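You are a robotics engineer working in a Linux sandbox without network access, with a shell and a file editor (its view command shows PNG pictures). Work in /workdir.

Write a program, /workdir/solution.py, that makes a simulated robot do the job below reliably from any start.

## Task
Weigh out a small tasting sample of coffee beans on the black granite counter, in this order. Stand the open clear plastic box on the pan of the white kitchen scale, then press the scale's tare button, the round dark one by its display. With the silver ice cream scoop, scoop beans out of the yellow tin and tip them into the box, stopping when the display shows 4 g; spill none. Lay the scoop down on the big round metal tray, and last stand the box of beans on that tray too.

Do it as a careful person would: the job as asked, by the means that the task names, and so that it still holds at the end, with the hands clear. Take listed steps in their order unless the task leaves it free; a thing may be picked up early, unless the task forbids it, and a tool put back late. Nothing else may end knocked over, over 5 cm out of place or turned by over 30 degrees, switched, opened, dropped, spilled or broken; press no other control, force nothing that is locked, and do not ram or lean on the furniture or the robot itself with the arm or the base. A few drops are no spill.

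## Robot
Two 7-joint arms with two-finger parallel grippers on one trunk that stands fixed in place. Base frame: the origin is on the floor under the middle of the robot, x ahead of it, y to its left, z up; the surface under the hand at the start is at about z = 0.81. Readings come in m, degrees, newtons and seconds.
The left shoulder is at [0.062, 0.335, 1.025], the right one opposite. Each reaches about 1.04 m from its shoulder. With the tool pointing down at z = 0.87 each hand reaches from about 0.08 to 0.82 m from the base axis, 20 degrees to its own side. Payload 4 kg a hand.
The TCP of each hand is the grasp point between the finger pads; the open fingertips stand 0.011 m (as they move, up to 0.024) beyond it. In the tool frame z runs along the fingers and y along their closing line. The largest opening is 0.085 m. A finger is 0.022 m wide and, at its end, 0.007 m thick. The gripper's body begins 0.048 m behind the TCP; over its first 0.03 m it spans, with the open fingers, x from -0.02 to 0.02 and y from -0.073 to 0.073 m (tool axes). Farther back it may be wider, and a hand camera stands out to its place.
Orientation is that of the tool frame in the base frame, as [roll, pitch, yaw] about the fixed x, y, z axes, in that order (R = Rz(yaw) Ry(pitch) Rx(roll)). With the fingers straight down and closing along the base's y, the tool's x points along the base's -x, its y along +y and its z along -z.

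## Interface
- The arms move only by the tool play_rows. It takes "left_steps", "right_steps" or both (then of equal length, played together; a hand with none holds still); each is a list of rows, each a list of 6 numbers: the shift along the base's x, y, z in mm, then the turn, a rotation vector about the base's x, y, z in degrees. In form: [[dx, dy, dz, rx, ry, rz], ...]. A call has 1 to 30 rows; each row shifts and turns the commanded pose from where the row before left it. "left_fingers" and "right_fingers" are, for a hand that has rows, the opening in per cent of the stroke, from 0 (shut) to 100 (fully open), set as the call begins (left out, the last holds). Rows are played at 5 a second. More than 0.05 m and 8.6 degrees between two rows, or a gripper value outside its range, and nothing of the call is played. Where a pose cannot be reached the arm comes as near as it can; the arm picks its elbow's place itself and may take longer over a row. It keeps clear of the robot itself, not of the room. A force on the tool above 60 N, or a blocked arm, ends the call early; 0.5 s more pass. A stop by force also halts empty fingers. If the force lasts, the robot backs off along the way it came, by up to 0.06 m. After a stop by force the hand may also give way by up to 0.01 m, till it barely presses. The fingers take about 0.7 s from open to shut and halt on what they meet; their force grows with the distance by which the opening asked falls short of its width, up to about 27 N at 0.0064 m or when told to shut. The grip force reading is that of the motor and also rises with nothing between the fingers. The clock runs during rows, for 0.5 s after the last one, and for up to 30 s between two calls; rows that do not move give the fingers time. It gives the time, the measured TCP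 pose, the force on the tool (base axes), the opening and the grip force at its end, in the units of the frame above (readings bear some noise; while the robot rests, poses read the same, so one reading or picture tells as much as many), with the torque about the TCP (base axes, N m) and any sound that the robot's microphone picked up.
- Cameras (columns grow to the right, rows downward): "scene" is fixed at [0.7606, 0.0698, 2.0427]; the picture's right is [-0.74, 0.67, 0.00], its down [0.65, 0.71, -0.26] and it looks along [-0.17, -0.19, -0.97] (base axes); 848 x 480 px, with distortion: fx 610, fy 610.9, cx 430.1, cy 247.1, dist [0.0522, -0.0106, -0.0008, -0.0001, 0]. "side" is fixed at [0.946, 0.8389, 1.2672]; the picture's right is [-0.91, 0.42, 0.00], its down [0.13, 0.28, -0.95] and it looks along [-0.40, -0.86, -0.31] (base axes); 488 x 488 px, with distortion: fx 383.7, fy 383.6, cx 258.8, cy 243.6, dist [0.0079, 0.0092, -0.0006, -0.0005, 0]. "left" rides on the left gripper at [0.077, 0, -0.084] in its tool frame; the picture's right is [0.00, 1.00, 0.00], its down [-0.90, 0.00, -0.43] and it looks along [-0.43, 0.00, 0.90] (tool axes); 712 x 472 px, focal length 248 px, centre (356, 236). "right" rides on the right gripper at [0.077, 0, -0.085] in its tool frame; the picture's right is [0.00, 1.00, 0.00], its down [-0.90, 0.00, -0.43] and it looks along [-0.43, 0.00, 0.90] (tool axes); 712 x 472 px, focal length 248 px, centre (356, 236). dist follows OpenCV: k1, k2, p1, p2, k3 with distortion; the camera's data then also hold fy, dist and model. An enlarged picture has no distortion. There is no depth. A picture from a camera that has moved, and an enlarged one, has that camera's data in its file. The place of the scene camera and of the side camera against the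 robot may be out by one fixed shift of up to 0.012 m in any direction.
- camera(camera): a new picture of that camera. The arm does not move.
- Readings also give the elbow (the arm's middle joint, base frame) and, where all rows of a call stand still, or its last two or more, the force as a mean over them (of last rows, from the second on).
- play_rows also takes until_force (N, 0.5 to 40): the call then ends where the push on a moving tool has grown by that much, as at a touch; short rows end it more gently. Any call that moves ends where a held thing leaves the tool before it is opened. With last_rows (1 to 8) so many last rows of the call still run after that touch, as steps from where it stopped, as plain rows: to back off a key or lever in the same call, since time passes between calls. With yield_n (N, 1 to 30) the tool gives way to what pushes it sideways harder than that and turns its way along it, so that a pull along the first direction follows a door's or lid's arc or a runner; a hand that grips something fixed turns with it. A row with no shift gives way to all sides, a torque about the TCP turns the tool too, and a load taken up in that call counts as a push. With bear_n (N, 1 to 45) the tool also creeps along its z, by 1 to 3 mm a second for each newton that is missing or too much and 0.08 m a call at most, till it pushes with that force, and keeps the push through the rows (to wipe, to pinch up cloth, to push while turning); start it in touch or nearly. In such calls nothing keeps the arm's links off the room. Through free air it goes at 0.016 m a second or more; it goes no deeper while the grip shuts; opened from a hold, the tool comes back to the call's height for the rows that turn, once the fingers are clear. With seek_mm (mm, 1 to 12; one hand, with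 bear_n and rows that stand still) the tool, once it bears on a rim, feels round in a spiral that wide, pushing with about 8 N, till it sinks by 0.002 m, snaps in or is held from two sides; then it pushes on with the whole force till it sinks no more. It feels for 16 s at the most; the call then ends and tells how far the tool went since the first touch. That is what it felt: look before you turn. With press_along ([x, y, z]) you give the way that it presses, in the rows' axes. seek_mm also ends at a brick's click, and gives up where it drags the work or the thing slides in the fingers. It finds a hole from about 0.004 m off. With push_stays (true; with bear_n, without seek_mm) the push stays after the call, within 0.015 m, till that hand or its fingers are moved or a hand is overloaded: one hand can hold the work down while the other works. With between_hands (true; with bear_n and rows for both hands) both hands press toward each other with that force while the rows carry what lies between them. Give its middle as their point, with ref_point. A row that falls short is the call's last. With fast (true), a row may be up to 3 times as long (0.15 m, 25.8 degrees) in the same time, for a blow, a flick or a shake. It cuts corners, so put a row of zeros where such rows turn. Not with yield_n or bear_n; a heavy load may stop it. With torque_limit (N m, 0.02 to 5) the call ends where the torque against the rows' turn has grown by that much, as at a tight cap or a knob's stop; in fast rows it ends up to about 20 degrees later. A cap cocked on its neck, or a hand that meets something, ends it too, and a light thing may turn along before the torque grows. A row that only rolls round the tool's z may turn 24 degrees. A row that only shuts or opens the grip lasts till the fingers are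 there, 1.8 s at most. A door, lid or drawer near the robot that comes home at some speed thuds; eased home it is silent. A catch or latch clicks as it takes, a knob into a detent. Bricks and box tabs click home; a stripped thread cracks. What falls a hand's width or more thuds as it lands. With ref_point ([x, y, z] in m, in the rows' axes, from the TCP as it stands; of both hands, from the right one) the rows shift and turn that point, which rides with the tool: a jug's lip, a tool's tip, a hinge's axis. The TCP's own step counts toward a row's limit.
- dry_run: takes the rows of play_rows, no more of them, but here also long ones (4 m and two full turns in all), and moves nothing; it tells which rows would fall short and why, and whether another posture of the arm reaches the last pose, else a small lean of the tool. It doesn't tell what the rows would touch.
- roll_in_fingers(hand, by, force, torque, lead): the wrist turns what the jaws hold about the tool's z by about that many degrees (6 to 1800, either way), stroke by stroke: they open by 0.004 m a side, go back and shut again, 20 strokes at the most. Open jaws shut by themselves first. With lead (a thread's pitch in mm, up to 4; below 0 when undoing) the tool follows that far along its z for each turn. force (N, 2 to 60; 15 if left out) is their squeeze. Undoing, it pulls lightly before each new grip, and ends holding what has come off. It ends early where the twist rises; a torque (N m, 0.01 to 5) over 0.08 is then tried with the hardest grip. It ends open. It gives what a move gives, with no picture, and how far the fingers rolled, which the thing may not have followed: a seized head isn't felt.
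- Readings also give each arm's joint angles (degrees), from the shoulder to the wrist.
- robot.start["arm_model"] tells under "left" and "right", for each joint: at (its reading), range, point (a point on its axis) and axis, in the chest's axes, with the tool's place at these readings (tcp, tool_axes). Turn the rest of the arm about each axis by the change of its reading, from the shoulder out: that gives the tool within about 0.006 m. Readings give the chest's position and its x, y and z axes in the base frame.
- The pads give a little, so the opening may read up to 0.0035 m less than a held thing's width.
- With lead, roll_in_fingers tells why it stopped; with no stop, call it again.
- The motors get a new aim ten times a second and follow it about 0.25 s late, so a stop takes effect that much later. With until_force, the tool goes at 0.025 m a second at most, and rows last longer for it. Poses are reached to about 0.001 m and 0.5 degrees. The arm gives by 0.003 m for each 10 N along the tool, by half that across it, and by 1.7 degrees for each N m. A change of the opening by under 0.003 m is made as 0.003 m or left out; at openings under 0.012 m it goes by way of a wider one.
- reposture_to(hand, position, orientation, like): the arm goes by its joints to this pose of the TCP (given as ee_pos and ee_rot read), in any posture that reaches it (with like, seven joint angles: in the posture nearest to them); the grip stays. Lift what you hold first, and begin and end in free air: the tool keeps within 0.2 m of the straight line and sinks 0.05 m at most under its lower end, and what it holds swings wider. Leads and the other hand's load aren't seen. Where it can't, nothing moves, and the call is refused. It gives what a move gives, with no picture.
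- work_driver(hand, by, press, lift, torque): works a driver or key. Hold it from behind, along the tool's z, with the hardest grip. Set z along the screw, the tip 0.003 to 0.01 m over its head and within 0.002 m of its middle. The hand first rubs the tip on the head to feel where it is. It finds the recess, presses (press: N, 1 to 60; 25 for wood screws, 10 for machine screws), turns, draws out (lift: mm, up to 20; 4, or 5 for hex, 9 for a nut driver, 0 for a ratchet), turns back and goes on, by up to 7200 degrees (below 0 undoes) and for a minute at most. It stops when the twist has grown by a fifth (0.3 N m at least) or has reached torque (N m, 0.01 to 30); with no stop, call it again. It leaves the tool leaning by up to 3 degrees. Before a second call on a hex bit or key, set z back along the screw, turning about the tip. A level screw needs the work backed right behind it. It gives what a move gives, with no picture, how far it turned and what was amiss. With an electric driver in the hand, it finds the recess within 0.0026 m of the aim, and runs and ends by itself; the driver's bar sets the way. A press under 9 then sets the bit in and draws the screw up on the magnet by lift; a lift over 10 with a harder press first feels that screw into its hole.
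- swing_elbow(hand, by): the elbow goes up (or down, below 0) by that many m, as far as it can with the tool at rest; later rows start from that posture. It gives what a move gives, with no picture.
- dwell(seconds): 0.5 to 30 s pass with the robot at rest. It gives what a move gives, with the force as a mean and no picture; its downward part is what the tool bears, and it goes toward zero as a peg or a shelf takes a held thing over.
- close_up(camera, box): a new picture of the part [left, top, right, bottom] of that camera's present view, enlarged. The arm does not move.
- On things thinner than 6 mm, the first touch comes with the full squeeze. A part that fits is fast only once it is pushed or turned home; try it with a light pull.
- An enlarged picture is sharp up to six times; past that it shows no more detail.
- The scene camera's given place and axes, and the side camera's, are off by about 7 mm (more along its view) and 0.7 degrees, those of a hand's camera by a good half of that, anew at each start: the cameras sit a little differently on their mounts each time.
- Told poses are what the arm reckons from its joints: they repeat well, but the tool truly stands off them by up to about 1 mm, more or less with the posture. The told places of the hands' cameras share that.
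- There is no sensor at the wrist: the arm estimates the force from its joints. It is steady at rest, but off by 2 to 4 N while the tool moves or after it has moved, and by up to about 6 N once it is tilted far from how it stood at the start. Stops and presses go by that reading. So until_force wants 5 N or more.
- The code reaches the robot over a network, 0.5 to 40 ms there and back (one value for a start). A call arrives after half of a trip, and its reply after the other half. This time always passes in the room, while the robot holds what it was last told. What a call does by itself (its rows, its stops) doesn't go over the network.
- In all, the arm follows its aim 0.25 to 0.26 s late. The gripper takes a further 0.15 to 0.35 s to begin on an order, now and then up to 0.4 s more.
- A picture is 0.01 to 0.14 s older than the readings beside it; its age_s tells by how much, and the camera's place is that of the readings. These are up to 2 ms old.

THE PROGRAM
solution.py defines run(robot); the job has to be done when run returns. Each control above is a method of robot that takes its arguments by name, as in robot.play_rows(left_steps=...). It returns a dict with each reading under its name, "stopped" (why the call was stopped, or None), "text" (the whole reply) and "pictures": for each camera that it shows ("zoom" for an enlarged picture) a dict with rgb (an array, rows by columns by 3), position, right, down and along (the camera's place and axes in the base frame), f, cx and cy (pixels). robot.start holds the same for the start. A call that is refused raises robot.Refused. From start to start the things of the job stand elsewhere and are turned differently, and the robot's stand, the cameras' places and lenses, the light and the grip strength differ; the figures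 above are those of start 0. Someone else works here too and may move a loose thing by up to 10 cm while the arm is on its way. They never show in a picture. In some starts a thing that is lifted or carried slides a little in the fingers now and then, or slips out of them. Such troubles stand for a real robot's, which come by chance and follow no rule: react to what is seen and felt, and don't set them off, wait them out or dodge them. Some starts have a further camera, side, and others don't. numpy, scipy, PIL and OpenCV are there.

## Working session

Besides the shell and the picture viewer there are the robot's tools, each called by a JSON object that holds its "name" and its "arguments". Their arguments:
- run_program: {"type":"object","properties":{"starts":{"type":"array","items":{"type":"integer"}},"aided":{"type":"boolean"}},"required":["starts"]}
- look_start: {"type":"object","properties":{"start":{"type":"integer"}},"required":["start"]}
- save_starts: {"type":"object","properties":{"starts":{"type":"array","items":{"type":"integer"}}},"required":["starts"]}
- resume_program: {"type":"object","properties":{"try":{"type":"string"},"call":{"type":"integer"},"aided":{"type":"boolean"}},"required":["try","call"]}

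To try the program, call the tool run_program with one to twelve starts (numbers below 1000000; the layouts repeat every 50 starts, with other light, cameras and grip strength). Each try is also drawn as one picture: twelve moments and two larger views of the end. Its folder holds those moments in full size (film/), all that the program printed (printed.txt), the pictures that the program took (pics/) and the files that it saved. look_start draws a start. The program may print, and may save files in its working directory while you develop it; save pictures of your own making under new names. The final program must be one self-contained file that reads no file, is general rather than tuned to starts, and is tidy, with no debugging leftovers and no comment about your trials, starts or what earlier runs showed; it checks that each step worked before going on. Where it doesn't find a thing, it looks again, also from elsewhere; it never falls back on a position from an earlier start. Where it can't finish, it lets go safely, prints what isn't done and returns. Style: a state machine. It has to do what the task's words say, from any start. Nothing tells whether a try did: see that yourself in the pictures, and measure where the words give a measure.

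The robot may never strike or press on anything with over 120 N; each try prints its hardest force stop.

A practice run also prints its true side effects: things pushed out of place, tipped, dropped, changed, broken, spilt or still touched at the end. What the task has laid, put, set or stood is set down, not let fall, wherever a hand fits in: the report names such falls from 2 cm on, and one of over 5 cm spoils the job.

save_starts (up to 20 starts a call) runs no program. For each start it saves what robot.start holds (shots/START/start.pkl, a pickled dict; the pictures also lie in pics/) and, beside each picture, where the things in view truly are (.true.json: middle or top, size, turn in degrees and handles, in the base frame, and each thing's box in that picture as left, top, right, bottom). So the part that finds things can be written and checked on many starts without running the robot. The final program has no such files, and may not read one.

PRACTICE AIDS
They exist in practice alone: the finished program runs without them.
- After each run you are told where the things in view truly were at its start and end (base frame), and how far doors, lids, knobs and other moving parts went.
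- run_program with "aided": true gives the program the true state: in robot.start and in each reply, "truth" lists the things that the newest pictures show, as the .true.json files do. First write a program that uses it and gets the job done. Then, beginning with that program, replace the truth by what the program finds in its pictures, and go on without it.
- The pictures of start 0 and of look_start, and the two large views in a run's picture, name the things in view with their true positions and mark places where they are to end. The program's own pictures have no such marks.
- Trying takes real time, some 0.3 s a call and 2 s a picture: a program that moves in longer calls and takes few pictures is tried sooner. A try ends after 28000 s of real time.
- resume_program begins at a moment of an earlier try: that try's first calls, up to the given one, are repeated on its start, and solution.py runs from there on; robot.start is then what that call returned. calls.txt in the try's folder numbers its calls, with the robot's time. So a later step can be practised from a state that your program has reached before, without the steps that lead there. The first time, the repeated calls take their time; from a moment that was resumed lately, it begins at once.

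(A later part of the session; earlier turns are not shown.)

{"name": "run_program", "arguments": {"starts": [0,1,2,4,5,6,7,8], "aided": true}}

```text
start 0: the program ran to its end; ended at 245 s after 135 calls; force stops 0; side effects: none; picture: runs/017_start0/film.png
truly, at the start (base frame, m): food box middle [0.5, -0.296, 0.84], turned -90.0 degrees; kitchen scale pan top [0.638, -0.096, 0.828], turned -90.0 degrees; kitchen scale tare button middle [0.534, -0.151, 0.829], slid to -0.0 (shut 0.0, open 0.002); ice cream scoop middle [0.484, 0.248, 0.823], turned 31.0 degrees; coffee bean tin middle [0.793, 0.08, 0.852], turned -91.0 degrees; serving tray middle [0.848, -0.439, 0.819], turned 95.0 degrees; lid middle [0.48, -0.496, 0.818], turned -90.0 degrees; kitchen scale middle [0.62, -0.096, 0.819], turned -90.0 degrees
truly, at the end (base frame, m): food box middle [0.649, -0.094, 0.858], turned 91.0 degrees; kitchen scale pan top [0.638, -0.096, 0.828], turned -90.0 degrees; kitchen scale tare button middle [0.534, -0.151, 0.829], slid to -0.0 (shut 0.0, open 0.002); ice cream scoop middle [0.637, -0.075, 0.876], turned -83.0 degrees; coffee bean tin middle [0.794, 0.076, 0.852], turned -96.0 degrees; serving tray middle [0.848, -0.439, 0.819], turned 95.0 degrees; lid middle [0.48, -0.496, 0.818], turned -90.0 degrees
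truly, parts that move: kitchen scale tare button slides from 0 (shut) to 2 (open) mm: -0 at the start, -0 to 1.5 on the way, -0 at the end
ot tray fixed (0.850 -0.437 0) err [1.6 2.5] yaw 0.0
[118 218s]   spot box fixed (0.653 -0.097 -90) err [ 6.2 -2.6] yaw 0.4
[118 218s]   spot tin fixed (0.574 0.099 -0) err [-1.8  0.3] yaw 0.0
[118 218s]   spot lid fixed (0.482 -0.496 89) err [1.8 0.3] yaw -1.2
[118 218s] STATE pour cpu 27.3
[119 220s]   go left [ 560  -21 1031] off 52.8 mm 0.0 w 26.6 q [101  66  87  99 -39  31  73]
pour: the left hand ended 0.053 m and 0 degrees from its aim (None)
[119 220s] STATE recover cpu 27.3
[120 220s]   spot scale fixed (0.619 -0.095 0) err [-0.9  0.6] yaw 0.5
[120 220s]   spot tray fixed (0.850 -0.437 0) err [1.7 2.4] yaw 0.0
[120 220s]   spot box fixed (0.653 -0.095 -93) err [ 6.2 -0.6] yaw -2.6
[120 220s]   spot tin fixed (0.574 0.099 -0) err [-1.8  0.3] yaw 0.0
[120 220s]   spot lid fixed (0.481 -0.496 90) err [ 0.9 -0.4] yaw -0.2
[120 220s] STATE pour cpu 28.8
[121 222s]   go left [ 560  -20 1031] off 52.9 mm 0.0 w 26.6 q [101  66  87  99 -39  31  73]
pour: the left hand ended 0.053 m and 0 degrees from its aim (None)
[121 222s] STATE give_up cpu 28.8
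[121 222s] STATE empty_scoop cpu 28.8
[122 223s]   go left [ 560  -20 1031] off 53.0 mm 0.0 w 26.6 q [101  66  87  99 -39  31  73]
give_up: the left hand ended 0.053 m and 0 degrees from its aim (None)
[123 225s]   go left [560 -20 978] off 0.0 mm 0.0 w 26.6 q [101  66  87  99 -39  31  73]
[124 226s]   go left [435  20 940] off 136.0 mm 81.9 w 26.6 q [101  67  88  99 -40  32  74] FORECAST OFF [ 70  38  62 -17  35 -31 -62]
give_up: the left hand ended 0.136 m and 82 degrees from its aim (None)
[124 226s] STATE return_tin cpu 30.0
[125 228s]   go left [553  60 935] off 0.5 mm 0.3 w 30.3 q [ 71  45  74  98 -61  60  49]
[126 228s]   spot tin hand (0.574 0.098 -0) err [-1.8 -0.6] yaw 0.0
[127 231s]   feel left short 0.9 [1.2, -0.7, -0.7]
[128 232s]   fingers left 0 w 7.0
[129 233s]   go left [553  60 901] off 0.4 mm 0.1 w 9.2 q [ 70  47  71 101 -65  55  53]
[130 236s]   go left [771  42 901] off 0.9 mm 0.4 w 5.9 q [ 39  65  64  46 -66  73  33]
[131 237s]   stopped stopped in row 5 (left hand): the force on the tool changed by as much as was asked; the c
[131 237s]   feel left short 11.2 [0.3, -0.1, 1.5]
[132 238s]   fingers left 35 w 30.0
[133 239s]   go left [771  42 941] off 1.2 mm 0.0 w 30.0 q [ 37  63  64  41 -63  77  29]
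[135 245s]   reposture left [-61.6  17.8  -2.1  80.6   0.6  81.7  29.6] [-62.   17.8  -2.7  80.6   0.8  81.6  29.3]
Not done: weigh out 4 g; lay the scoop on the tray; stand the box on the tray

start 1: the program ran to its end; ended at 301 s after 168 calls; force stops 0; side effects: none; picture: runs/017_start1/film.png
truly, at the start (base frame, m): food box middle [0.5, -0.056, 0.84], turned -90.0 degrees; kitchen scale pan top [0.638, 0.144, 0.828], turned -90.0 degrees; kitchen scale tare button middle [0.534, 0.089, 0.829], slid to -0.0 (shut 0.0, open 0.002); ice cream scoop middle [0.483, 0.375, 0.823], turned 133.0 degrees; coffee bean tin middle [0.813, 0.205, 0.852], turned 34.0 degrees; serving tray middle [0.829, -0.202, 0.819], turned 161.0 degrees; lid middle [0.48, -0.256, 0.818], turned -90.0 degrees; kitchen scale middle [0.62, 0.144, 0.819], turned -90.0 degrees
truly, at the end (base frame, m): food box middle [0.808, -0.184, 0.844], turned -40.0 degrees; kitchen scale pan top [0.638, 0.144, 0.828], turned -90.0 degrees; kitchen scale tare button middle [0.534, 0.089, 0.829], slid to -0.0 (shut 0.0, open 0.002); ice cream scoop middle [0.748, -0.251, 0.827], turned -40.0 degrees; coffee bean tin middle [0.818, 0.207, 0.852], turned 43.0 degrees; serving tray middle [0.829, -0.202, 0.819], turned 161.0 degrees
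truly, parts that move: kitchen scale tare button slides from 0 (shut) to 2 (open) mm: -0 at the start, -0 to 1.5 on the way, -0 at the end; counter linen top drawer slides from 0 (shut) to 424 (open) mm: 0 at the start, 0 to 0 on the way, 0 at the end
op cpu 24.2
[136 233s]   spot tray fixed (0.831 -0.201 0) err [1.6 1.2] yaw 0.0
[137 234s]   go left [ 509  389 1038] off 0.0 mm 0.0 w 26.7 q [ -3  -1  10 124 -23  20  32]
[138 240s]   go left [ 708 -215  974] off 1.0 mm 0.1 w 26.7 q [40 49  0 75  2 -4 -2]
[139 240s]   spot tray hand (0.827 -0.200 0) err [-1.9  2.2] yaw 0.0
[140 246s]   feel left short 9.3 [-2.2, 1.0, 9.5]
[141 249s]   fingers left 60 w 50.8
[143 250s]   go left [ 708 -216  894] off 0.5 mm 0.1 w 50.8 q [ 41  56   2  77   4 -14  -5]
[145 257s]   reposture left [-61.8  17.7  -2.4  80.7   0.8  81.5  29.4] [-62.   17.8  -2.7  80.6   0.8  81.6  29.3]
[146 257s]   spot tray fixed (0.831 -0.201 0) err [1.7 1.1] yaw 0.0
[146 257s]   spot scoop fixed (0.760 -0.257 -37) err [12.3 -5.7] yaw 3.0
[146 257s] STATE return_tin cpu 25.9
[147 261s]   go left [632 430 935] off 0.5 mm 0.1 w 30.0 q [-32  35 -24  85   0  47  44]
[148 261s]   spot tin hand (0.610 0.392 -0) err [0.3 0.8] yaw 0.0
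[149 264s]   feel left short 1.6 [-0.2, -1.6, 3.6]
[150 265s]   fingers left 0 w 5.2
[151 266s]   go left [633 430 919] off 1.6 mm 0.2 w 5.2 q [-33  37 -25  87   1  45  44]
[152 269s]   go left [836 243 919] off 0.9 mm 0.3 w 5.2 q [ -1  63 -16  30   6  70  24]
[153 271s]   feel left short 5.0 [-2.0, -1.0, 4.7]
[154 273s]   fingers left 35 w 30.0
[155 274s]   go left [837 244 935] off 4.7 mm 0.0 w 30.0 q [ -1  63 -16  28   5  72  25]
[155 274s] STATE box_to_tray cpu 26.1
[156 278s]   go left [ 280  710 1070] off 1.4 mm 0.3 w 30.0 q [-54  18   8  81  -2  81  32]
[157 282s]   go right [606 144 931] off 0.3 mm 0.3 w 34.0 q [ 40  68 -31  15  34  94  44]
[158 282s]   spot box hand (0.650 0.147 90) err [2.1 0.7] yaw 0.4
[159 285s]   feel right short 1.6 [1.0, -1.8, 1.1]
[160 287s]   fingers right 0 w 6.9
[161 288s]   go right [609 147 912] off 2.2 mm 0.3 w 6.9 q [ 39  69 -31  17  33  92  43]
[162 292s]   go right [ 781 -214  912] off 2.2 mm 0.5 w 6.9 q [  2  70 -42  16  35  92 126]
[163 292s]   spot tray hand (0.828 -0.201 0) err [-1.5  0.7] yaw 0.0
[164 294s]   feel right short 0.9 [0.6, -0.2, 1.1]
[165 296s]   fingers right 40 w 34.0
[166 297s]   go right [ 781 -214  915] off 0.5 mm 0.1 w 34.0 q [  3  71 -44  13  37  94 127]
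[166 297s] STATE finish cpu 27.5
[167 301s]   go right [ 280 -710 1070] off 0.6 mm 0.6 w 34.0 q [-53  18  11  81  -3  82  34] FORECAST OFF [16 -1 23  0 -7  1  7]
[168 301s]   spot tray fixed (0.831 -0.201 0) err [1.7 1.1] yaw 0.0
[168 301s]   spot box fixed (0.808 -0.182 143) err [-0.4  2.5] yaw 3.0
Done.

start 2: the program ran to its end; ended at 279 s after 214 calls; force stops 0; side effects: none; picture: runs/017_start2/film.png
truly, at the start (base frame, m): food box middle [0.415, -0.095, 0.84], turned -13.0 degrees; kitchen scale pan top [0.588, 0.11, 0.828], turned -90.0 degrees; kitchen scale tare button middle [0.484, 0.055, 0.829], slid to -0.0 (shut 0.0, open 0.002); ice cream scoop middle [0.612, 0.672, 0.823], turned 83.0 degrees; coffee bean tin middle [0.422, 0.34, 0.852], turned 48.0 degrees; serving tray middle [0.84, -0.396, 0.819], turned -115.0 degrees; lid middle [0.43, -0.29, 0.818], turned -90.0 degrees; kitchen scale middle [0.57, 0.11, 0.819], turned -90.0 degrees
truly, at the end (base frame, m): food box middle [0.597, 0.113, 0.858], turned -90.0 degrees; kitchen scale pan top [0.588, 0.11, 0.828], turned -90.0 degrees; ice cream scoop middle [0.61, 0.351, 0.823], turned -90.0 degrees; coffee bean tin middle [0.421, 0.343, 0.852], turned 50.0 degrees; serving tray middle [0.84, -0.396, 0.819], turned -115.0 degrees
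truly, parts that move: kitchen scale tare button slides from 0 (shut) to 2 (open) mm: -0 at the start, -0 to 1.5 on the way, -0 at the end
  display scene 2
[168 214s]   display scene 2
[170 216s]   display scene 2
[172 217s]   display scene 2
[174 219s]   display scene 2
[176 220s]   display scene 2
[178 222s]   display scene 2
[180 223s]   display scene 2
[182 225s]   display scene 2
[184 226s]   display scene 2
[186 227s]   display scene 2
[188 228s]   display scene 2
[190 228s]   display scene 2
[192 229s]   display scene 2
[193 230s]   go left [514  36 957] off 1.6 mm 71.8 w 26.9 q [  99   39   68  122  -28    1 -115] FORECAST OFF [ 24   1  21  36 -25 -56 -45]
pour: the left hand ended 0.002 m and 72 degrees from its aim (None)
[193 230s] STATE give_up cpu 32.4
[193 230s] STATE empty_scoop cpu 32.4
[194 232s]   go left [ 513   36 1028] off 0.4 mm 0.1 w 26.9 q [ 107   34   80  116  -13   13 -124] FORECAST OFF [ -1  -2  -3   0  12  -1 -11]
[195 236s]   go left [ 420  240 1028] off 0.6 mm 0.4 w 26.9 q [ 78  30  72  95  -3  78 -97]
[196 236s]   spot tin hand (0.420 0.343 0) err [-1.5  0.3] yaw 0.0
[197 239s]   feel left short 1.0 [0.5, -0.2, 0.5]
[198 239s]   grip lean 60.6 [-54.7  -0.4  22.2] err [-0.9  0.8  0.8]
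[198 239s]   spot tin hand (0.420 0.343 0) err [-1.4 -0.3] yaw 0.0
[199 243s]   go left [398 260 982] off 0.7 mm 0.2 w 26.9 q [53 44 25 88 22 97 -5] FORECAST OFF [-4 -1 -7  0  3  2 -4]
[201 247s]   go left [393 243 962] off 0.6 mm 0.3 w 26.9 q [ 84  26  67 112   2  59 -95] FORECAST OFF [ 6  4 11  0 -6 -1  8]
[202 251s]   go left [338 366 982] off 0.9 mm 0.5 w 26.9 q [  72  -85   59  136   45   56 -104] FORECAST OFF [  5  -7  -7   0   6   7 -10]
[204 254s]   go left [320 369 962] off 0.9 mm 0.3 w 26.9 q [ 99 -66  37 142  57  85 -61]
[205 254s]   grip lean 59.9 [-53.4   0.7  24.1] err [-0.2 -0.7 -0.2]
[205 254s]   spot tin hand (0.419 0.343 0) err [-2.2  0.1] yaw 0.0
[206 255s]   go left [ 320  370 1028] off 0.7 mm 0.1 w 26.9 q [ 97 -62  31 132  50  91 -56]
[207 256s]   go left [ 320  370 1027] off 0.2 mm 0.1 w 26.9 q [ 97 -62  31 132  50  91 -56]
[208 261s]   go left [610 405 935] off 0.6 mm 0.5 w 26.9 q [ 129 -100   53   57   58  105   70] FORECAST OFF [-3  3 11  0 -8 -5  3]
[209 266s]   feel left short 5.5 [-3.4, -0.7, 7.4]
[210 268s]   fingers left 60 w 50.8
[212 269s]   go left [610 405 883] off 0.5 mm 0.1 w 50.8 q [ 127 -103   59   58   57  101   76]
[212 269s] STATE return_tin cpu 33.5
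[214 279s]   reposture left [-61.   17.9  -1.3  80.5   0.4  81.7  29.6] [-62.   17.8  -2.7  80.6   0.8  81.6  29.3]
Not done: weigh out 4 g; lay the scoop on the tray; stand the box on the tray

start 4: the program ran to its end; ended at 313 s after 221 calls; force stops 0; side effects: none; picture: runs/017_start4/film.png
truly, at the start (base frame, m): food box middle [0.396, -0.012, 0.84], turned -154.0 degrees; kitchen scale pan top [0.588, 0.196, 0.828], turned -90.0 degrees; kitchen scale tare button middle [0.484, 0.141, 0.829], slid to -0.0 (shut 0.0, open 0.002); ice cream scoop middle [0.453, 0.555, 0.823], turned -123.0 degrees; coffee bean tin middle [0.595, 0.353, 0.852], turned 162.0 degrees; serving tray middle [0.779, -0.291, 0.819], turned 112.0 degrees; lid middle [0.43, -0.204, 0.818], turned -90.0 degrees; kitchen scale middle [0.57, 0.196, 0.819], turned -90.0 degrees
truly, at the end (base frame, m): food box middle [0.779, -0.292, 0.844], turned 100.0 degrees; kitchen scale pan top [0.588, 0.196, 0.828], turned -90.0 degrees; kitchen scale tare button middle [0.484, 0.141, 0.829], slid to -0.0 (shut 0.0, open 0.002); ice cream scoop middle [0.686, -0.281, 0.827], turned -80.0 degrees; coffee bean tin middle [0.599, 0.342, 0.852], turned 158.0 degrees; serving tray middle [0.779, -0.291, 0.819], turned 112.0 degrees
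truly, parts that move: kitchen scale tare button slides from 0 (shut) to 2 (open) mm: -0 at the start, -0 to 1.4 on the way, -0 at the end; counter linen top drawer slides from 0 (shut) to 424 (open) mm: 0 at the start, 0 to 0 on the way, 0 at the end; counter linen middle drawer slides from 0 (shut) to 424 (open) mm: 0 at the start, 0 to 0 on the way, 0 at the end
CAST OFF [  2  -6   9   0 -10  -3   8]
[190 260s]   go left [549 437 962] off 1.0 mm 0.2 w 26.9 q [-59  68 -47  64 -20  91 -12]
[192 264s]   go left [547 433 967] off 0.3 mm 0.2 w 26.9 q [-66  48 -70  89  23  61  58]
[193 264s]   grip lean 63.8 [-59.8  -0.2  24.1] err [ 1.1 -0.6 -1.4]
[193 264s]   spot tin hand (0.600 0.342 0) err [ 0.8 -0.2] yaw 0.0
[194 266s]   go left [ 547  433 1038] off 0.5 mm 0.2 w 26.9 q [-66  43 -74  82  18  70  59]
[194 266s] STATE check_weight cpu 27.5
[195 266s]   display scene 4
[197 267s]   display scene 4
[199 268s]   display scene 4
[199 268s] STATE lay_scoop cpu 27.6
[200 268s]   spot tray fixed (0.779 -0.293 -0) err [-0.1 -1.6] yaw 0.0
[201 269s]   go left [ 546  433 1038] off 0.0 mm 0.0 w 26.9 q [-66  43 -74  82  18  70  59]
[202 276s]   go left [ 676 -225  944] off 0.7 mm 0.2 w 26.9 q [  5  74 -67  57  21  30  51]
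[203 276s]   spot tray hand (0.778 -0.293 -0) err [-0.7 -2. ] yaw 0.0
[204 281s]   feel left short 3.0 [-1.8, 1.1, 6.8]
[205 283s]   fingers left 60 w 50.8
[206 284s]   go left [ 676 -224  887] off 3.9 mm 0.1 w 50.8 q [  5  80 -67  59  22  25  55]
[207 288s]   go left [ 280  710 1070] off 0.9 mm 0.4 w 50.8 q [-77  20 -24  80   8  83  23] FORECAST OFF [ 4  0  6  0 -2  0  2]
[208 288s]   spot tray fixed (0.779 -0.293 -0) err [-0.1 -1.5] yaw 0.0
[208 288s]   spot scoop fixed (0.680 -0.284 -83) err [-6.2 -2.6] yaw -3.0
[208 288s] STATE return_tin cpu 29.4
[208 288s] STATE box_to_tray cpu 29.4
[209 294s]   go right [556 195 931] off 0.5 mm 0.2 w 33.9 q [ 48  67 -11  15  16  94  40]
[210 294s]   spot box hand (0.594 0.193 -90) err [-3.9 -0.9] yaw -0.0
[211 296s]   go right [552 193 921] off 0.7 mm 0.3 w 33.9 q [ 47  65 -11  21  16  90  39]
[212 298s]   feel right short 1.4 [-0.9, 0.2, 0.1]
[213 299s]   fingers right 0 w 6.6
[214 300s]   go right [551 193 912] off 1.7 mm 0.4 w 6.6 q [ 47  64 -11  24  15  87  38]
[215 306s]   go right [ 738 -300  912] off 2.0 mm 0.3 w 6.6 q [ -4  53 -18  49  15  72  91]
[216 306s]   spot tray hand (0.777 -0.292 -0) err [-1.5 -1.1] yaw 0.0
[217 308s]   feel right short 2.3 [0.9, 0.0, 2.3]
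[218 309s]   fingers right 40 w 33.9
[219 310s]   go right [ 738 -299  915] off 0.6 mm 0.0 w 33.9 q [ -4  54 -18  48  15  73  91]
[219 310s] STATE finish cpu 30.7
[220 313s]   go right [ 280 -710 1070] off 0.4 mm 0.4 w 33.9 q [-48  18  17  81  -5  82  34]
[221 313s]   spot tray fixed (0.779 -0.293 -0) err [-0.1 -1.6] yaw 0.0
[221 313s]   spot box fixed (0.777 -0.291 -80) err [-2.4  1. ] yaw -0.0
Done.

start 5: the program ran to its end; ended at 297 s after 195 calls; force stops 0; side effects: none; picture: runs/017_start5/film.png
truly, at the start (base frame, m): food box middle [0.478, -0.076, 0.84], turned -9.0 degrees; kitchen scale pan top [0.588, 0.113, 0.828], turned -90.0 degrees; kitchen scale tare button middle [0.484, 0.058, 0.829], slid to -0.0 (shut 0.0, open 0.002); ice cream scoop middle [0.429, 0.535, 0.823], turned 93.0 degrees; coffee bean tin middle [0.491, 0.303, 0.852], turned -100.0 degrees; serving tray middle [0.856, -0.252, 0.819], turned 168.0 degrees; kitchen scale middle [0.57, 0.113, 0.819], turned -90.0 degrees; lid middle [0.43, -0.287, 0.818], turned -90.0 degrees
truly, at the end (base frame, m): food box middle [0.875, -0.179, 0.844], turned 140.0 degrees; kitchen scale pan top [0.588, 0.113, 0.828], turned -90.0 degrees; kitchen scale tare button middle [0.484, 0.058, 0.829], slid to -0.0 (shut 0.0, open 0.002); ice cream scoop middle [0.761, -0.238, 0.827], turned -80.0 degrees; coffee bean tin middle [0.492, 0.304, 0.852], turned -99.0 degrees; serving tray middle [0.856, -0.252, 0.819], turned 168.0 degrees
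truly, parts that move: kitchen scale tare button slides from 0 (shut) to 2 (open) mm: -0 at the start, -0 to 1.7 on the way, -0 at the end; counter linen top drawer slides from 0 (shut) to 424 (open) mm: 0 at the start, 0 to 0 on the way, 0 at the end
-64]
[163 242s]   go left [419 347 983] off 1.1 mm 0.4 w 26.8 q [-60  36 -16 116 -52  76  10] FORECAST OFF [-20   2 -28  -1   6 -13  -8]
[165 246s]   go left [401 358 958] off 0.3 mm 0.3 w 26.8 q [-47   6 -36 121  -7  44  46] FORECAST OFF [-6  1 -6  0  2  0 -2]
[166 246s]   grip lean 48.1 [-52.6   0.2  20. ] err [ 1.8 -0.5  3.8]
[166 246s]   spot tin hand (0.493 0.304 0) err [0.7 0. ] yaw 0.0
[167 247s]   go left [ 401  358 1025] off 0.6 mm 0.1 w 26.8 q [-48   0 -35 112 -11  58  48]
[167 247s] STATE check_weight cpu 26.4
[168 247s]   display scene 4
[170 248s]   display scene 4
[172 250s]   display scene 4
[172 250s] STATE lay_scoop cpu 26.5
[173 250s]   spot tray fixed (0.855 -0.253 0) err [-0.7 -1.3] yaw 0.0
[174 251s]   go left [ 401  359 1026] off 0.1 mm 0.0 w 26.8 q [-49   0 -35 112 -11  59  48]
[175 257s]   go left [ 752 -185  937] off 1.1 mm 0.4 w 26.8 q [ 17  75 -49  22   9  59  57]
[176 257s]   spot tray hand (0.855 -0.256 0) err [-1.5 -3.6] yaw 0.0
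[177 262s]   feel left short 1.3 [-2.2, 0.4, -1.5]
[178 263s]   fingers left 60 w 51.2
[179 264s]   go left [ 752 -185  889] off 0.9 mm 0.1 w 51.2 q [ 16  78 -49  24   7  56  60]
[180 268s]   go left [ 280  710 1070] off 0.6 mm 0.5 w 51.2 q [-64  18  -5  81   1  81  29]
[181 268s]   spot tray fixed (0.855 -0.253 0) err [-0.8 -1.3] yaw 0.0
[181 268s]   spot scoop fixed (0.774 -0.239 -83) err [12.5 -1.3] yaw -3.0
[181 268s] STATE return_tin cpu 28.3
[181 268s] STATE box_to_tray cpu 28.3
[182 274s]   go right [641 112 931] off 0.8 mm 0.3 w 34.0 q [ 24  71 -44  14  21  93  52]
[183 274s]   spot box hand (0.599 0.116 93) err [0.8 0.7] yaw 2.9
[184 276s]   go right [641 118 921] off 0.5 mm 0.4 w 34.0 q [ 27  74 -44   7  22  96  56]
[185 278s]   feel right short 0.6 [1.1, 0.0, 0.1]
[186 279s]   fingers right 0 w 7.2
[187 280s]   go right [641 118 912] off 0.6 mm 0.0 w 7.2 q [ 26  73 -43  11  21  94  56]
[189 288s]   go right [ 850 -213  912] off 0.9 mm 0.2 w 7.2 q [ 12  68  -6  19  18  76 -56]
[190 288s]   spot tray hand (0.857 -0.255 0) err [ 0.8 -2.7] yaw 0.0
[191 291s]   feel right short 2.0 [0.7, -0.1, -1.2]
[192 292s]   fingers right 40 w 34.0
[193 294s]   go right [ 850 -213  915] off 1.1 mm 0.0 w 34.0 q [ 12  68  -5  17  17  77 -56]
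[193 294s] STATE finish cpu 29.6
[194 297s]   go right [ 280 -710 1070] off 0.4 mm 0.3 w 34.0 q [-65  18  -7  80   2  82  28]
[195 297s]   spot tray fixed (0.855 -0.253 0) err [-0.8 -1.3] yaw 0.0
[195 297s]   spot box fixed (0.873 -0.179 -40) err [-2.2 -0.3] yaw -0.0
Done.

start 6: the program ran to its end; ended at 219 s after 137 calls; force stops 0; side effects: bean caddy was pushed out of place; picture: runs/017_start6/film.png
truly, at the start (base frame, m): food box middle [0.45, -0.235, 0.84], turned 179.0 degrees; kitchen scale pan top [0.588, -0.066, 0.828], turned -90.0 degrees; kitchen scale tare button middle [0.484, -0.121, 0.829], slid to -0.0 (shut 0.0, open 0.002); ice cream scoop middle [0.607, 0.199, 0.823], turned -35.0 degrees; coffee bean tin middle [0.381, 0.218, 0.852], turned -52.0 degrees; serving tray middle [0.812, -0.577, 0.819], turned 92.0 degrees; lid middle [0.43, -0.466, 0.818], turned -90.0 degrees; kitchen scale middle [0.57, -0.066, 0.819], turned -90.0 degrees
truly, at the end (base frame, m): food box middle [0.597, -0.066, 0.858], turned 90.0 degrees; kitchen scale pan top [0.588, -0.066, 0.828], turned -90.0 degrees; kitchen scale tare button middle [0.484, -0.121, 0.829], slid to -0.0 (shut 0.0, open 0.002); ice cream scoop middle [0.47, 0.314, 0.823], turned -60.0 degrees; coffee bean tin middle [0.436, 0.219, 0.852], turned -38.0 degrees; serving tray middle [0.812, -0.577, 0.819], turned 92.0 degrees; lid middle [0.43, -0.466, 0.818], turned -90.0 degrees
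truly, parts that move: kitchen scale tare button slides from 0 (shut) to 2 (open) mm: -0 at the start, -0 to 1.5 on the way, -0 at the end; counter linen top drawer slides from 0 (shut) to 424 (open) mm: 0 at the start, 0 to 0 on the way, 0 at the end
] off 1.0 mm 0.3 w 26.9 q [-56  24 -56  97  -4  77 108]
[118 186s]   spot tin hand (0.382 0.214 0) err [ 1.1 -0.7] yaw 0.0
[119 190s]   feel left short 1.3 [1.0, -1.9, -1.3]
[120 190s]   grip lean 60.1 [-56.9  -1.1  22.8] err [ 0.8 -2.1  1.1]
[120 190s]   spot tin hand (0.382 0.214 0) err [ 0.7 -0.6] yaw 0.0
empty_scoop: the wrist cannot tip the scoop out
[120 190s] STATE recover cpu 26.3
[121 190s]   spot scale fixed (0.570 -0.064 0) err [0.2 1.9] yaw 0.1
[121 190s]   spot tray fixed (0.811 -0.575 0) err [-0.5  2.3] yaw 0.0
[121 190s]   spot box fixed (0.597 -0.062 -90) err [-0.5  4.4] yaw 0.0
[121 190s]   spot tin fixed NOT SEEN
[121 190s]   spot lid fixed (0.432 -0.463 89) err [1.7 3.2] yaw -1.4
[121 190s] STATE empty_scoop cpu 27.7
[122 193s]   go left [ 407  314 1031] off 1.4 mm 0.3 w 26.9 q [-56  24 -56  96  -4  78 107]
[123 194s]   go left [ 408  316 1030] off 0.1 mm 0.1 w 26.9 q [-56  24 -56  96  -4  77 108]
[124 194s]   spot tin hand (0.382 0.214 0) err [ 1.  -0.8] yaw 0.0
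[125 197s]   feel left short 1.2 [0.6, 0.3, -2.5]
[126 197s]   grip lean 60.0 [-57.1  -0.8  23.1] err [ 0.9 -1.7  0.5]
[126 197s]   spot tin hand (0.382 0.215 0) err [ 0.7 -0.4] yaw 0.0
empty_scoop: the wrist cannot tip the scoop out
[126 197s] STATE give_up cpu 28.0
[126 197s] STATE empty_scoop cpu 28.0
[127 199s]   go left [ 408  315 1030] off 0.8 mm 0.1 w 26.9 q [-57  24 -57  97  -4  77 108]
[128 200s]   go left [ 408  316 1031] off 0.7 mm 0.2 w 26.9 q [-56  24 -57  96  -4  77 107]
[129 200s]   spot tin hand (0.382 0.214 0) err [ 1.1 -0.8] yaw 0.0
[130 203s]   feel left short 0.9 [1.0, -1.1, -2.4]
[131 203s]   grip lean 60.2 [-57.   -0.8  22.6] err [ 0.9 -2.4  0.3]
[131 203s]   spot tin hand (0.382 0.214 0) err [ 0.7 -0.5] yaw 0.0
give_up: the wrist cannot tip the scoop out
[132 205s]   go left [408 315 963] off 0.5 mm 0.1 w 26.9 q [-54  29 -54 104  -1  66 107]
[133 208s]   go left [443 363 934] off 0.5 mm 0.3 w 26.9 q [-86  51 -59 121 -30  39 121]
[134 214s]   stopped stopped in row 22 (left hand): the force on the tool changed by as much as was asked; the 
[134 214s]   feel left short 6.2 [0.4, -0.7, 0.1]
[135 215s]   fingers left 60 w 51.3
[136 216s]   go left [442 363 884] off 0.6 mm 0.2 w 51.3 q [-83  58 -56 122 -26  33 124]
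[136 216s] STATE return_tin cpu 28.8
[137 219s]   go left [ 280  710 1070] off 0.5 mm 0.1 w 51.3 q [-68  18 -11  80   4  82  27] FORECAST OFF [ 19  -4  29   1 -11  -2  10]
Not done: weigh out 4 g; lay the scoop on the tray; stand the box on the tray

start 7: the program ran to its end; ended at 270 s after 160 calls; force stops 0; side effects: none; picture: runs/017_start7/film.png
truly, at the start (base frame, m): food box middle [0.415, -0.045, 0.84], turned 12.0 degrees; kitchen scale pan top [0.694, 0.1, 0.828], turned -90.0 degrees; kitchen scale tare button middle [0.59, 0.045, 0.829], slid to -0.0 (shut 0.0, open 0.002); ice cream scoop middle [0.531, 0.305, 0.823], turned -175.0 degrees; coffee bean tin middle [0.904, 0.313, 0.852], turned -92.0 degrees; serving tray middle [0.877, -0.344, 0.819], turned -80.0 degrees; kitchen scale middle [0.676, 0.1, 0.819], turned -90.0 degrees; lid middle [0.536, -0.3, 0.818], turned -90.0 degrees
truly, at the end (base frame, m): food box middle [0.859, -0.385, 0.844], turned 20.0 degrees; kitchen scale pan top [0.694, 0.1, 0.828], turned -90.0 degrees; kitchen scale tare button middle [0.59, 0.045, 0.829], slid to -0.0 (shut 0.0, open 0.002); ice cream scoop middle [0.914, -0.254, 0.827], turned -40.0 degrees; coffee bean tin middle [0.905, 0.317, 0.852], turned -90.0 degrees; serving tray middle [0.877, -0.344, 0.819], turned -80.0 degrees
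truly, parts that move: kitchen scale tare button slides from 0 (shut) to 2 (open) mm: -0 at the start, -0 to 1.5 on the way, -0 at the end; counter linen top drawer slides from 0 (shut) to 424 (open) mm: 0 at the start, 0 to 0 on the way, 0 at the end; counter linen middle drawer slides from 0 (shut) to 424 (open) mm: 0 at the start, 0 to 0 on the way, 0 at the end
.877 -0.341 -0) err [0.2 3. ] yaw 0.0
[128 206s]   go left [ 506  418 1030] off 0.0 mm 0.0 w 26.9 q [-36   8 -23 107  -3  43  15]
[130 215s]   go left [ 870 -217  934] off 1.0 mm 0.4 w 26.9 q [ 26  76 -32  27  31  21   0]
[131 215s]   spot tray hand (0.877 -0.344 -0) err [-0.3 -0.4] yaw 0.0
[132 219s]   feel left short 2.3 [0.9, -2.2, 1.0]
[133 220s]   fingers left 60 w 51.3
[134 221s]   go left [ 870 -217  884] off 1.4 mm 0.1 w 51.3 q [ 26  79 -31  29  30  17   1]
[135 226s]   go left [ 280  710 1070] off 1.4 mm 0.3 w 51.3 q [-51  18  12  81  -4  82  34]
[136 226s]   spot tray fixed (0.878 -0.340 -0) err [0.5 3.6] yaw 0.0
[136 226s]   spot scoop fixed (0.918 -0.255 -43) err [ 4.  -0.9] yaw -3.0
[136 226s] STATE return_tin cpu 24.7
[137 230s]   go left [611 460 935] off 0.6 mm 0.4 w 30.4 q [-29  25 -14 110 -20  13  37]
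[138 230s]   spot tin hand (0.609 0.416 0) err [-1.7  0. ] yaw 0.0
[139 233s]   feel left short 0.7 [0.1, -0.1, 0.0]
[140 234s]   fingers left 0 w 8.7
[141 235s]   go left [610 459 901] off 0.8 mm 0.1 w 8.7 q [-32  29 -18 113 -21   6  39]
[142 238s]   go left [903 358 901] off 1.5 mm 0.2 w 8.7 q [  2  60  11  46 -16  40  10]
[143 240s]   feel left short 4.8 [0.1, -0.7, 3.3]
[144 242s]   fingers left 35 w 29.7
[146 244s]   go left [904 358 935] off 1.2 mm 0.0 w 29.7 q [  1  58  11  42 -16  46  10]
[146 244s] STATE box_to_tray cpu 24.9
[147 247s]   go left [ 280  710 1070] off 0.9 mm 0.2 w 29.7 q [-39  18  29  82  -9  82  39]
[148 252s]   go right [661 100 931] off 0.6 mm 0.1 w 34.0 q [ 18  59 -40  44  23  66  50]
[149 252s]   spot box hand (0.701 0.102 90) err [-2.1  1.1] yaw 0.2
[150 253s]   go right [659 102 921] off 0.4 mm 0.2 w 34.0 q [ 17  60 -42  46  26  65  48]
[151 255s]   feel right short 0.4 [-2.1, -1.2, 1.4]
[152 256s]   fingers right 0 w 7.1
[153 257s]   go right [659 102 912] off 1.2 mm 0.1 w 7.1 q [ 17  60 -42  46  25  64  49]
[154 262s]   go right [ 847 -344  912] off 1.4 mm 0.3 w 7.1 q [ -7  61 -21  36  20  63  16]
[155 262s]   spot tray hand (0.875 -0.343 -0) err [-1.7  0.6] yaw 0.0
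[156 265s]   feel right short 1.9 [-1.1, -1.0, 2.1]
[157 266s]   fingers right 40 w 34.0
[158 267s]   go right [ 847 -344  915] off 1.4 mm 0.0 w 34.0 q [ -7  61 -20  36  19  64  16]
[158 267s] STATE finish cpu 26.2
[159 270s]   go right [ 280 -710 1070] off 1.2 mm 0.2 w 34.0 q [-66  18  -8  80   3  82  28]
[160 270s]   spot tray fixed (0.877 -0.340 -0) err [0.3 3.6] yaw 0.0
[160 270s]   spot box fixed (0.860 -0.380 20) err [0.6 4.8] yaw 0.0
Done.

start 8: the program ran to its end; ended at 343 s after 220 calls; force stops 0; side effects: none; picture: runs/017_start8/film.png
truly, at the start (base frame, m): food box middle [0.457, -0.311, 0.84], turned -167.0 degrees; kitchen scale pan top [0.588, -0.15, 0.828], turned -90.0 degrees; kitchen scale tare button middle [0.484, -0.205, 0.829], slid to -0.0 (shut 0.0, open 0.002); ice cream scoop middle [0.411, 0.283, 0.823], turned 26.0 degrees; coffee bean tin middle [0.63, 0.286, 0.852], turned 33.0 degrees; serving tray middle [0.779, -0.526, 0.819], turned -81.0 degrees; kitchen scale middle [0.57, -0.15, 0.819], turned -90.0 degrees; enamel mug middle [0.75, 0.285, 0.848], turned -90.0 degrees; lid middle [0.43, -0.55, 0.818], turned -90.0 degrees
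truly, at the end (base frame, m): food box middle [0.78, -0.526, 0.844], turned 100.0 degrees; kitchen scale pan top [0.588, -0.15, 0.828], turned -90.0 degrees; kitchen scale tare button middle [0.484, -0.205, 0.829], slid to -0.0 (shut 0.0, open 0.002); ice cream scoop middle [0.688, -0.514, 0.827], turned -80.0 degrees; coffee bean tin middle [0.635, 0.28, 0.852], turned 31.0 degrees; serving tray middle [0.779, -0.526, 0.819], turned -81.0 degrees; lid middle [0.43, -0.55, 0.818], turned -90.0 degrees
truly, parts that move: kitchen scale tare button slides from 0 (shut) to 2 (open) mm: -0 at the start, -0 to 1.6 on the way, -0 at the end; counter linen top drawer slides from 0 (shut) to 424 (open) mm: 0 at the start, 0 to 0 on the way, 0 at the end; counter linen middle drawer slides from 0 (shut) to 424 (open) mm: 0 at the start, 0 to 0 on the way, 0 at the end
 left [ 540 -470  934] off 0.8 mm 0.2 w 26.7 q [ 39  85 -83  23  44  42  45]
[191 290s]   feel left short 4.6 [-2.9, 1.1, 4.8]
[192 292s]   fingers left 60 w 51.3
[193 293s]   go left [ 540 -470  882] off 3.7 mm 0.0 w 51.3 q [ 38  90 -84  25  44  38  48]
[194 299s]   go left [ 280  710 1070] off 1.6 mm 0.6 w 51.3 q [-46  18  20  81  -6  82  36] FORECAST OFF [19  0 27  1 -8  0  8]
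[195 302s]   go right [ 540 -485  884] off 0.8 mm 0.0 w 51.3 q [ 17  48  63  90 -45  71 -35] FORECAST OFF [ 35  13  64   1 -45  14  37]
[196 302s]   spot scoop hand (0.539 -0.522 -89) err [-2.   2.7] yaw 0.6
[197 303s]   go right [ 539 -482  874] off 1.1 mm 0.0 w 51.3 q [ 17  48  63  91 -45  69 -34]
[198 305s]   feel right short 0.4 [-1.3, -0.5, 0.4]
[199 307s]   fingers right 0 w 26.7
[200 308s]   go right [ 539 -482  868] off 0.6 mm 0.1 w 26.7 q [ 16  48  61  92 -45  68 -35]
[201 310s]   go right [ 680 -472  868] off 0.5 mm 0.3 w 26.7 q [  7  61  56  56 -47  82 -43]
[202 310s]   spot tray hand NOT SEEN
[203 312s]   feel right short 2.2 [-0.4, -1.4, 3.1]
[204 314s]   fingers right 60 w 50.8
[205 315s]   go right [ 680 -473  888] off 2.4 mm 0.1 w 50.8 q [  7  60  56  55 -46  84 -44]
[207 320s]   reposture right [-61.3  17.8  -1.7  80.7   0.6  81.6  29.5] [-62.   17.8  -2.7  80.7   0.8  81.6  29.3]
[208 320s]   spot tray fixed (0.781 -0.526 0) err [1.7 0.3] yaw 0.0
[208 320s]   spot scoop fixed (0.700 -0.516 -86) err [11.8 -1.7] yaw -6.0
[208 320s] STATE return_tin cpu 31.4
[208 320s] STATE box_to_tray cpu 31.4
[209 325s]   go right [ 556 -150  931] off 0.6 mm 0.2 w 34.0 q [ -1  36 -37  86  28  60  47]
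[210 325s]   spot box hand (0.600 -0.149 -90) err [2.6 0.8] yaw 0.4
[211 328s]   feel right short 0.2 [-0.6, 0.0, -1.2]
[212 330s]   fingers right 0 w 6.7
[213 330s]   go right [ 558 -150  912] off 0.8 mm 0.1 w 6.7 q [ -1  37 -36  88  29  57  47]
[214 335s]   go right [ 739 -533  912] off 0.2 mm 0.4 w 6.7 q [-27  63 -38  34  31  82 107]
[215 335s]   spot tray hand (0.778 -0.524 0) err [-0.6  1.7] yaw 0.0
[216 337s]   feel right short 1.8 [-0.3, -1.4, 2.3]
[217 339s]   fingers right 40 w 34.0
[218 340s]   go right [ 740 -533  915] off 0.4 mm 0.0 w 34.0 q [-27  63 -37  32  30  84 108]
[218 340s] STATE finish cpu 32.6
[219 343s]   go right [ 280 -710 1070] off 0.5 mm 0.3 w 34.0 q [-59  18   1  80   0  82  30] FORECAST OFF [10 -1 15  0 -5  0  4]
[220 343s]   spot tray fixed (0.781 -0.526 0) err [1.8 0.3] yaw 0.0
[220 343s]   spot box fixed (0.782 -0.523 -80) err [2.4 2.6] yaw -0.0
Done.
```

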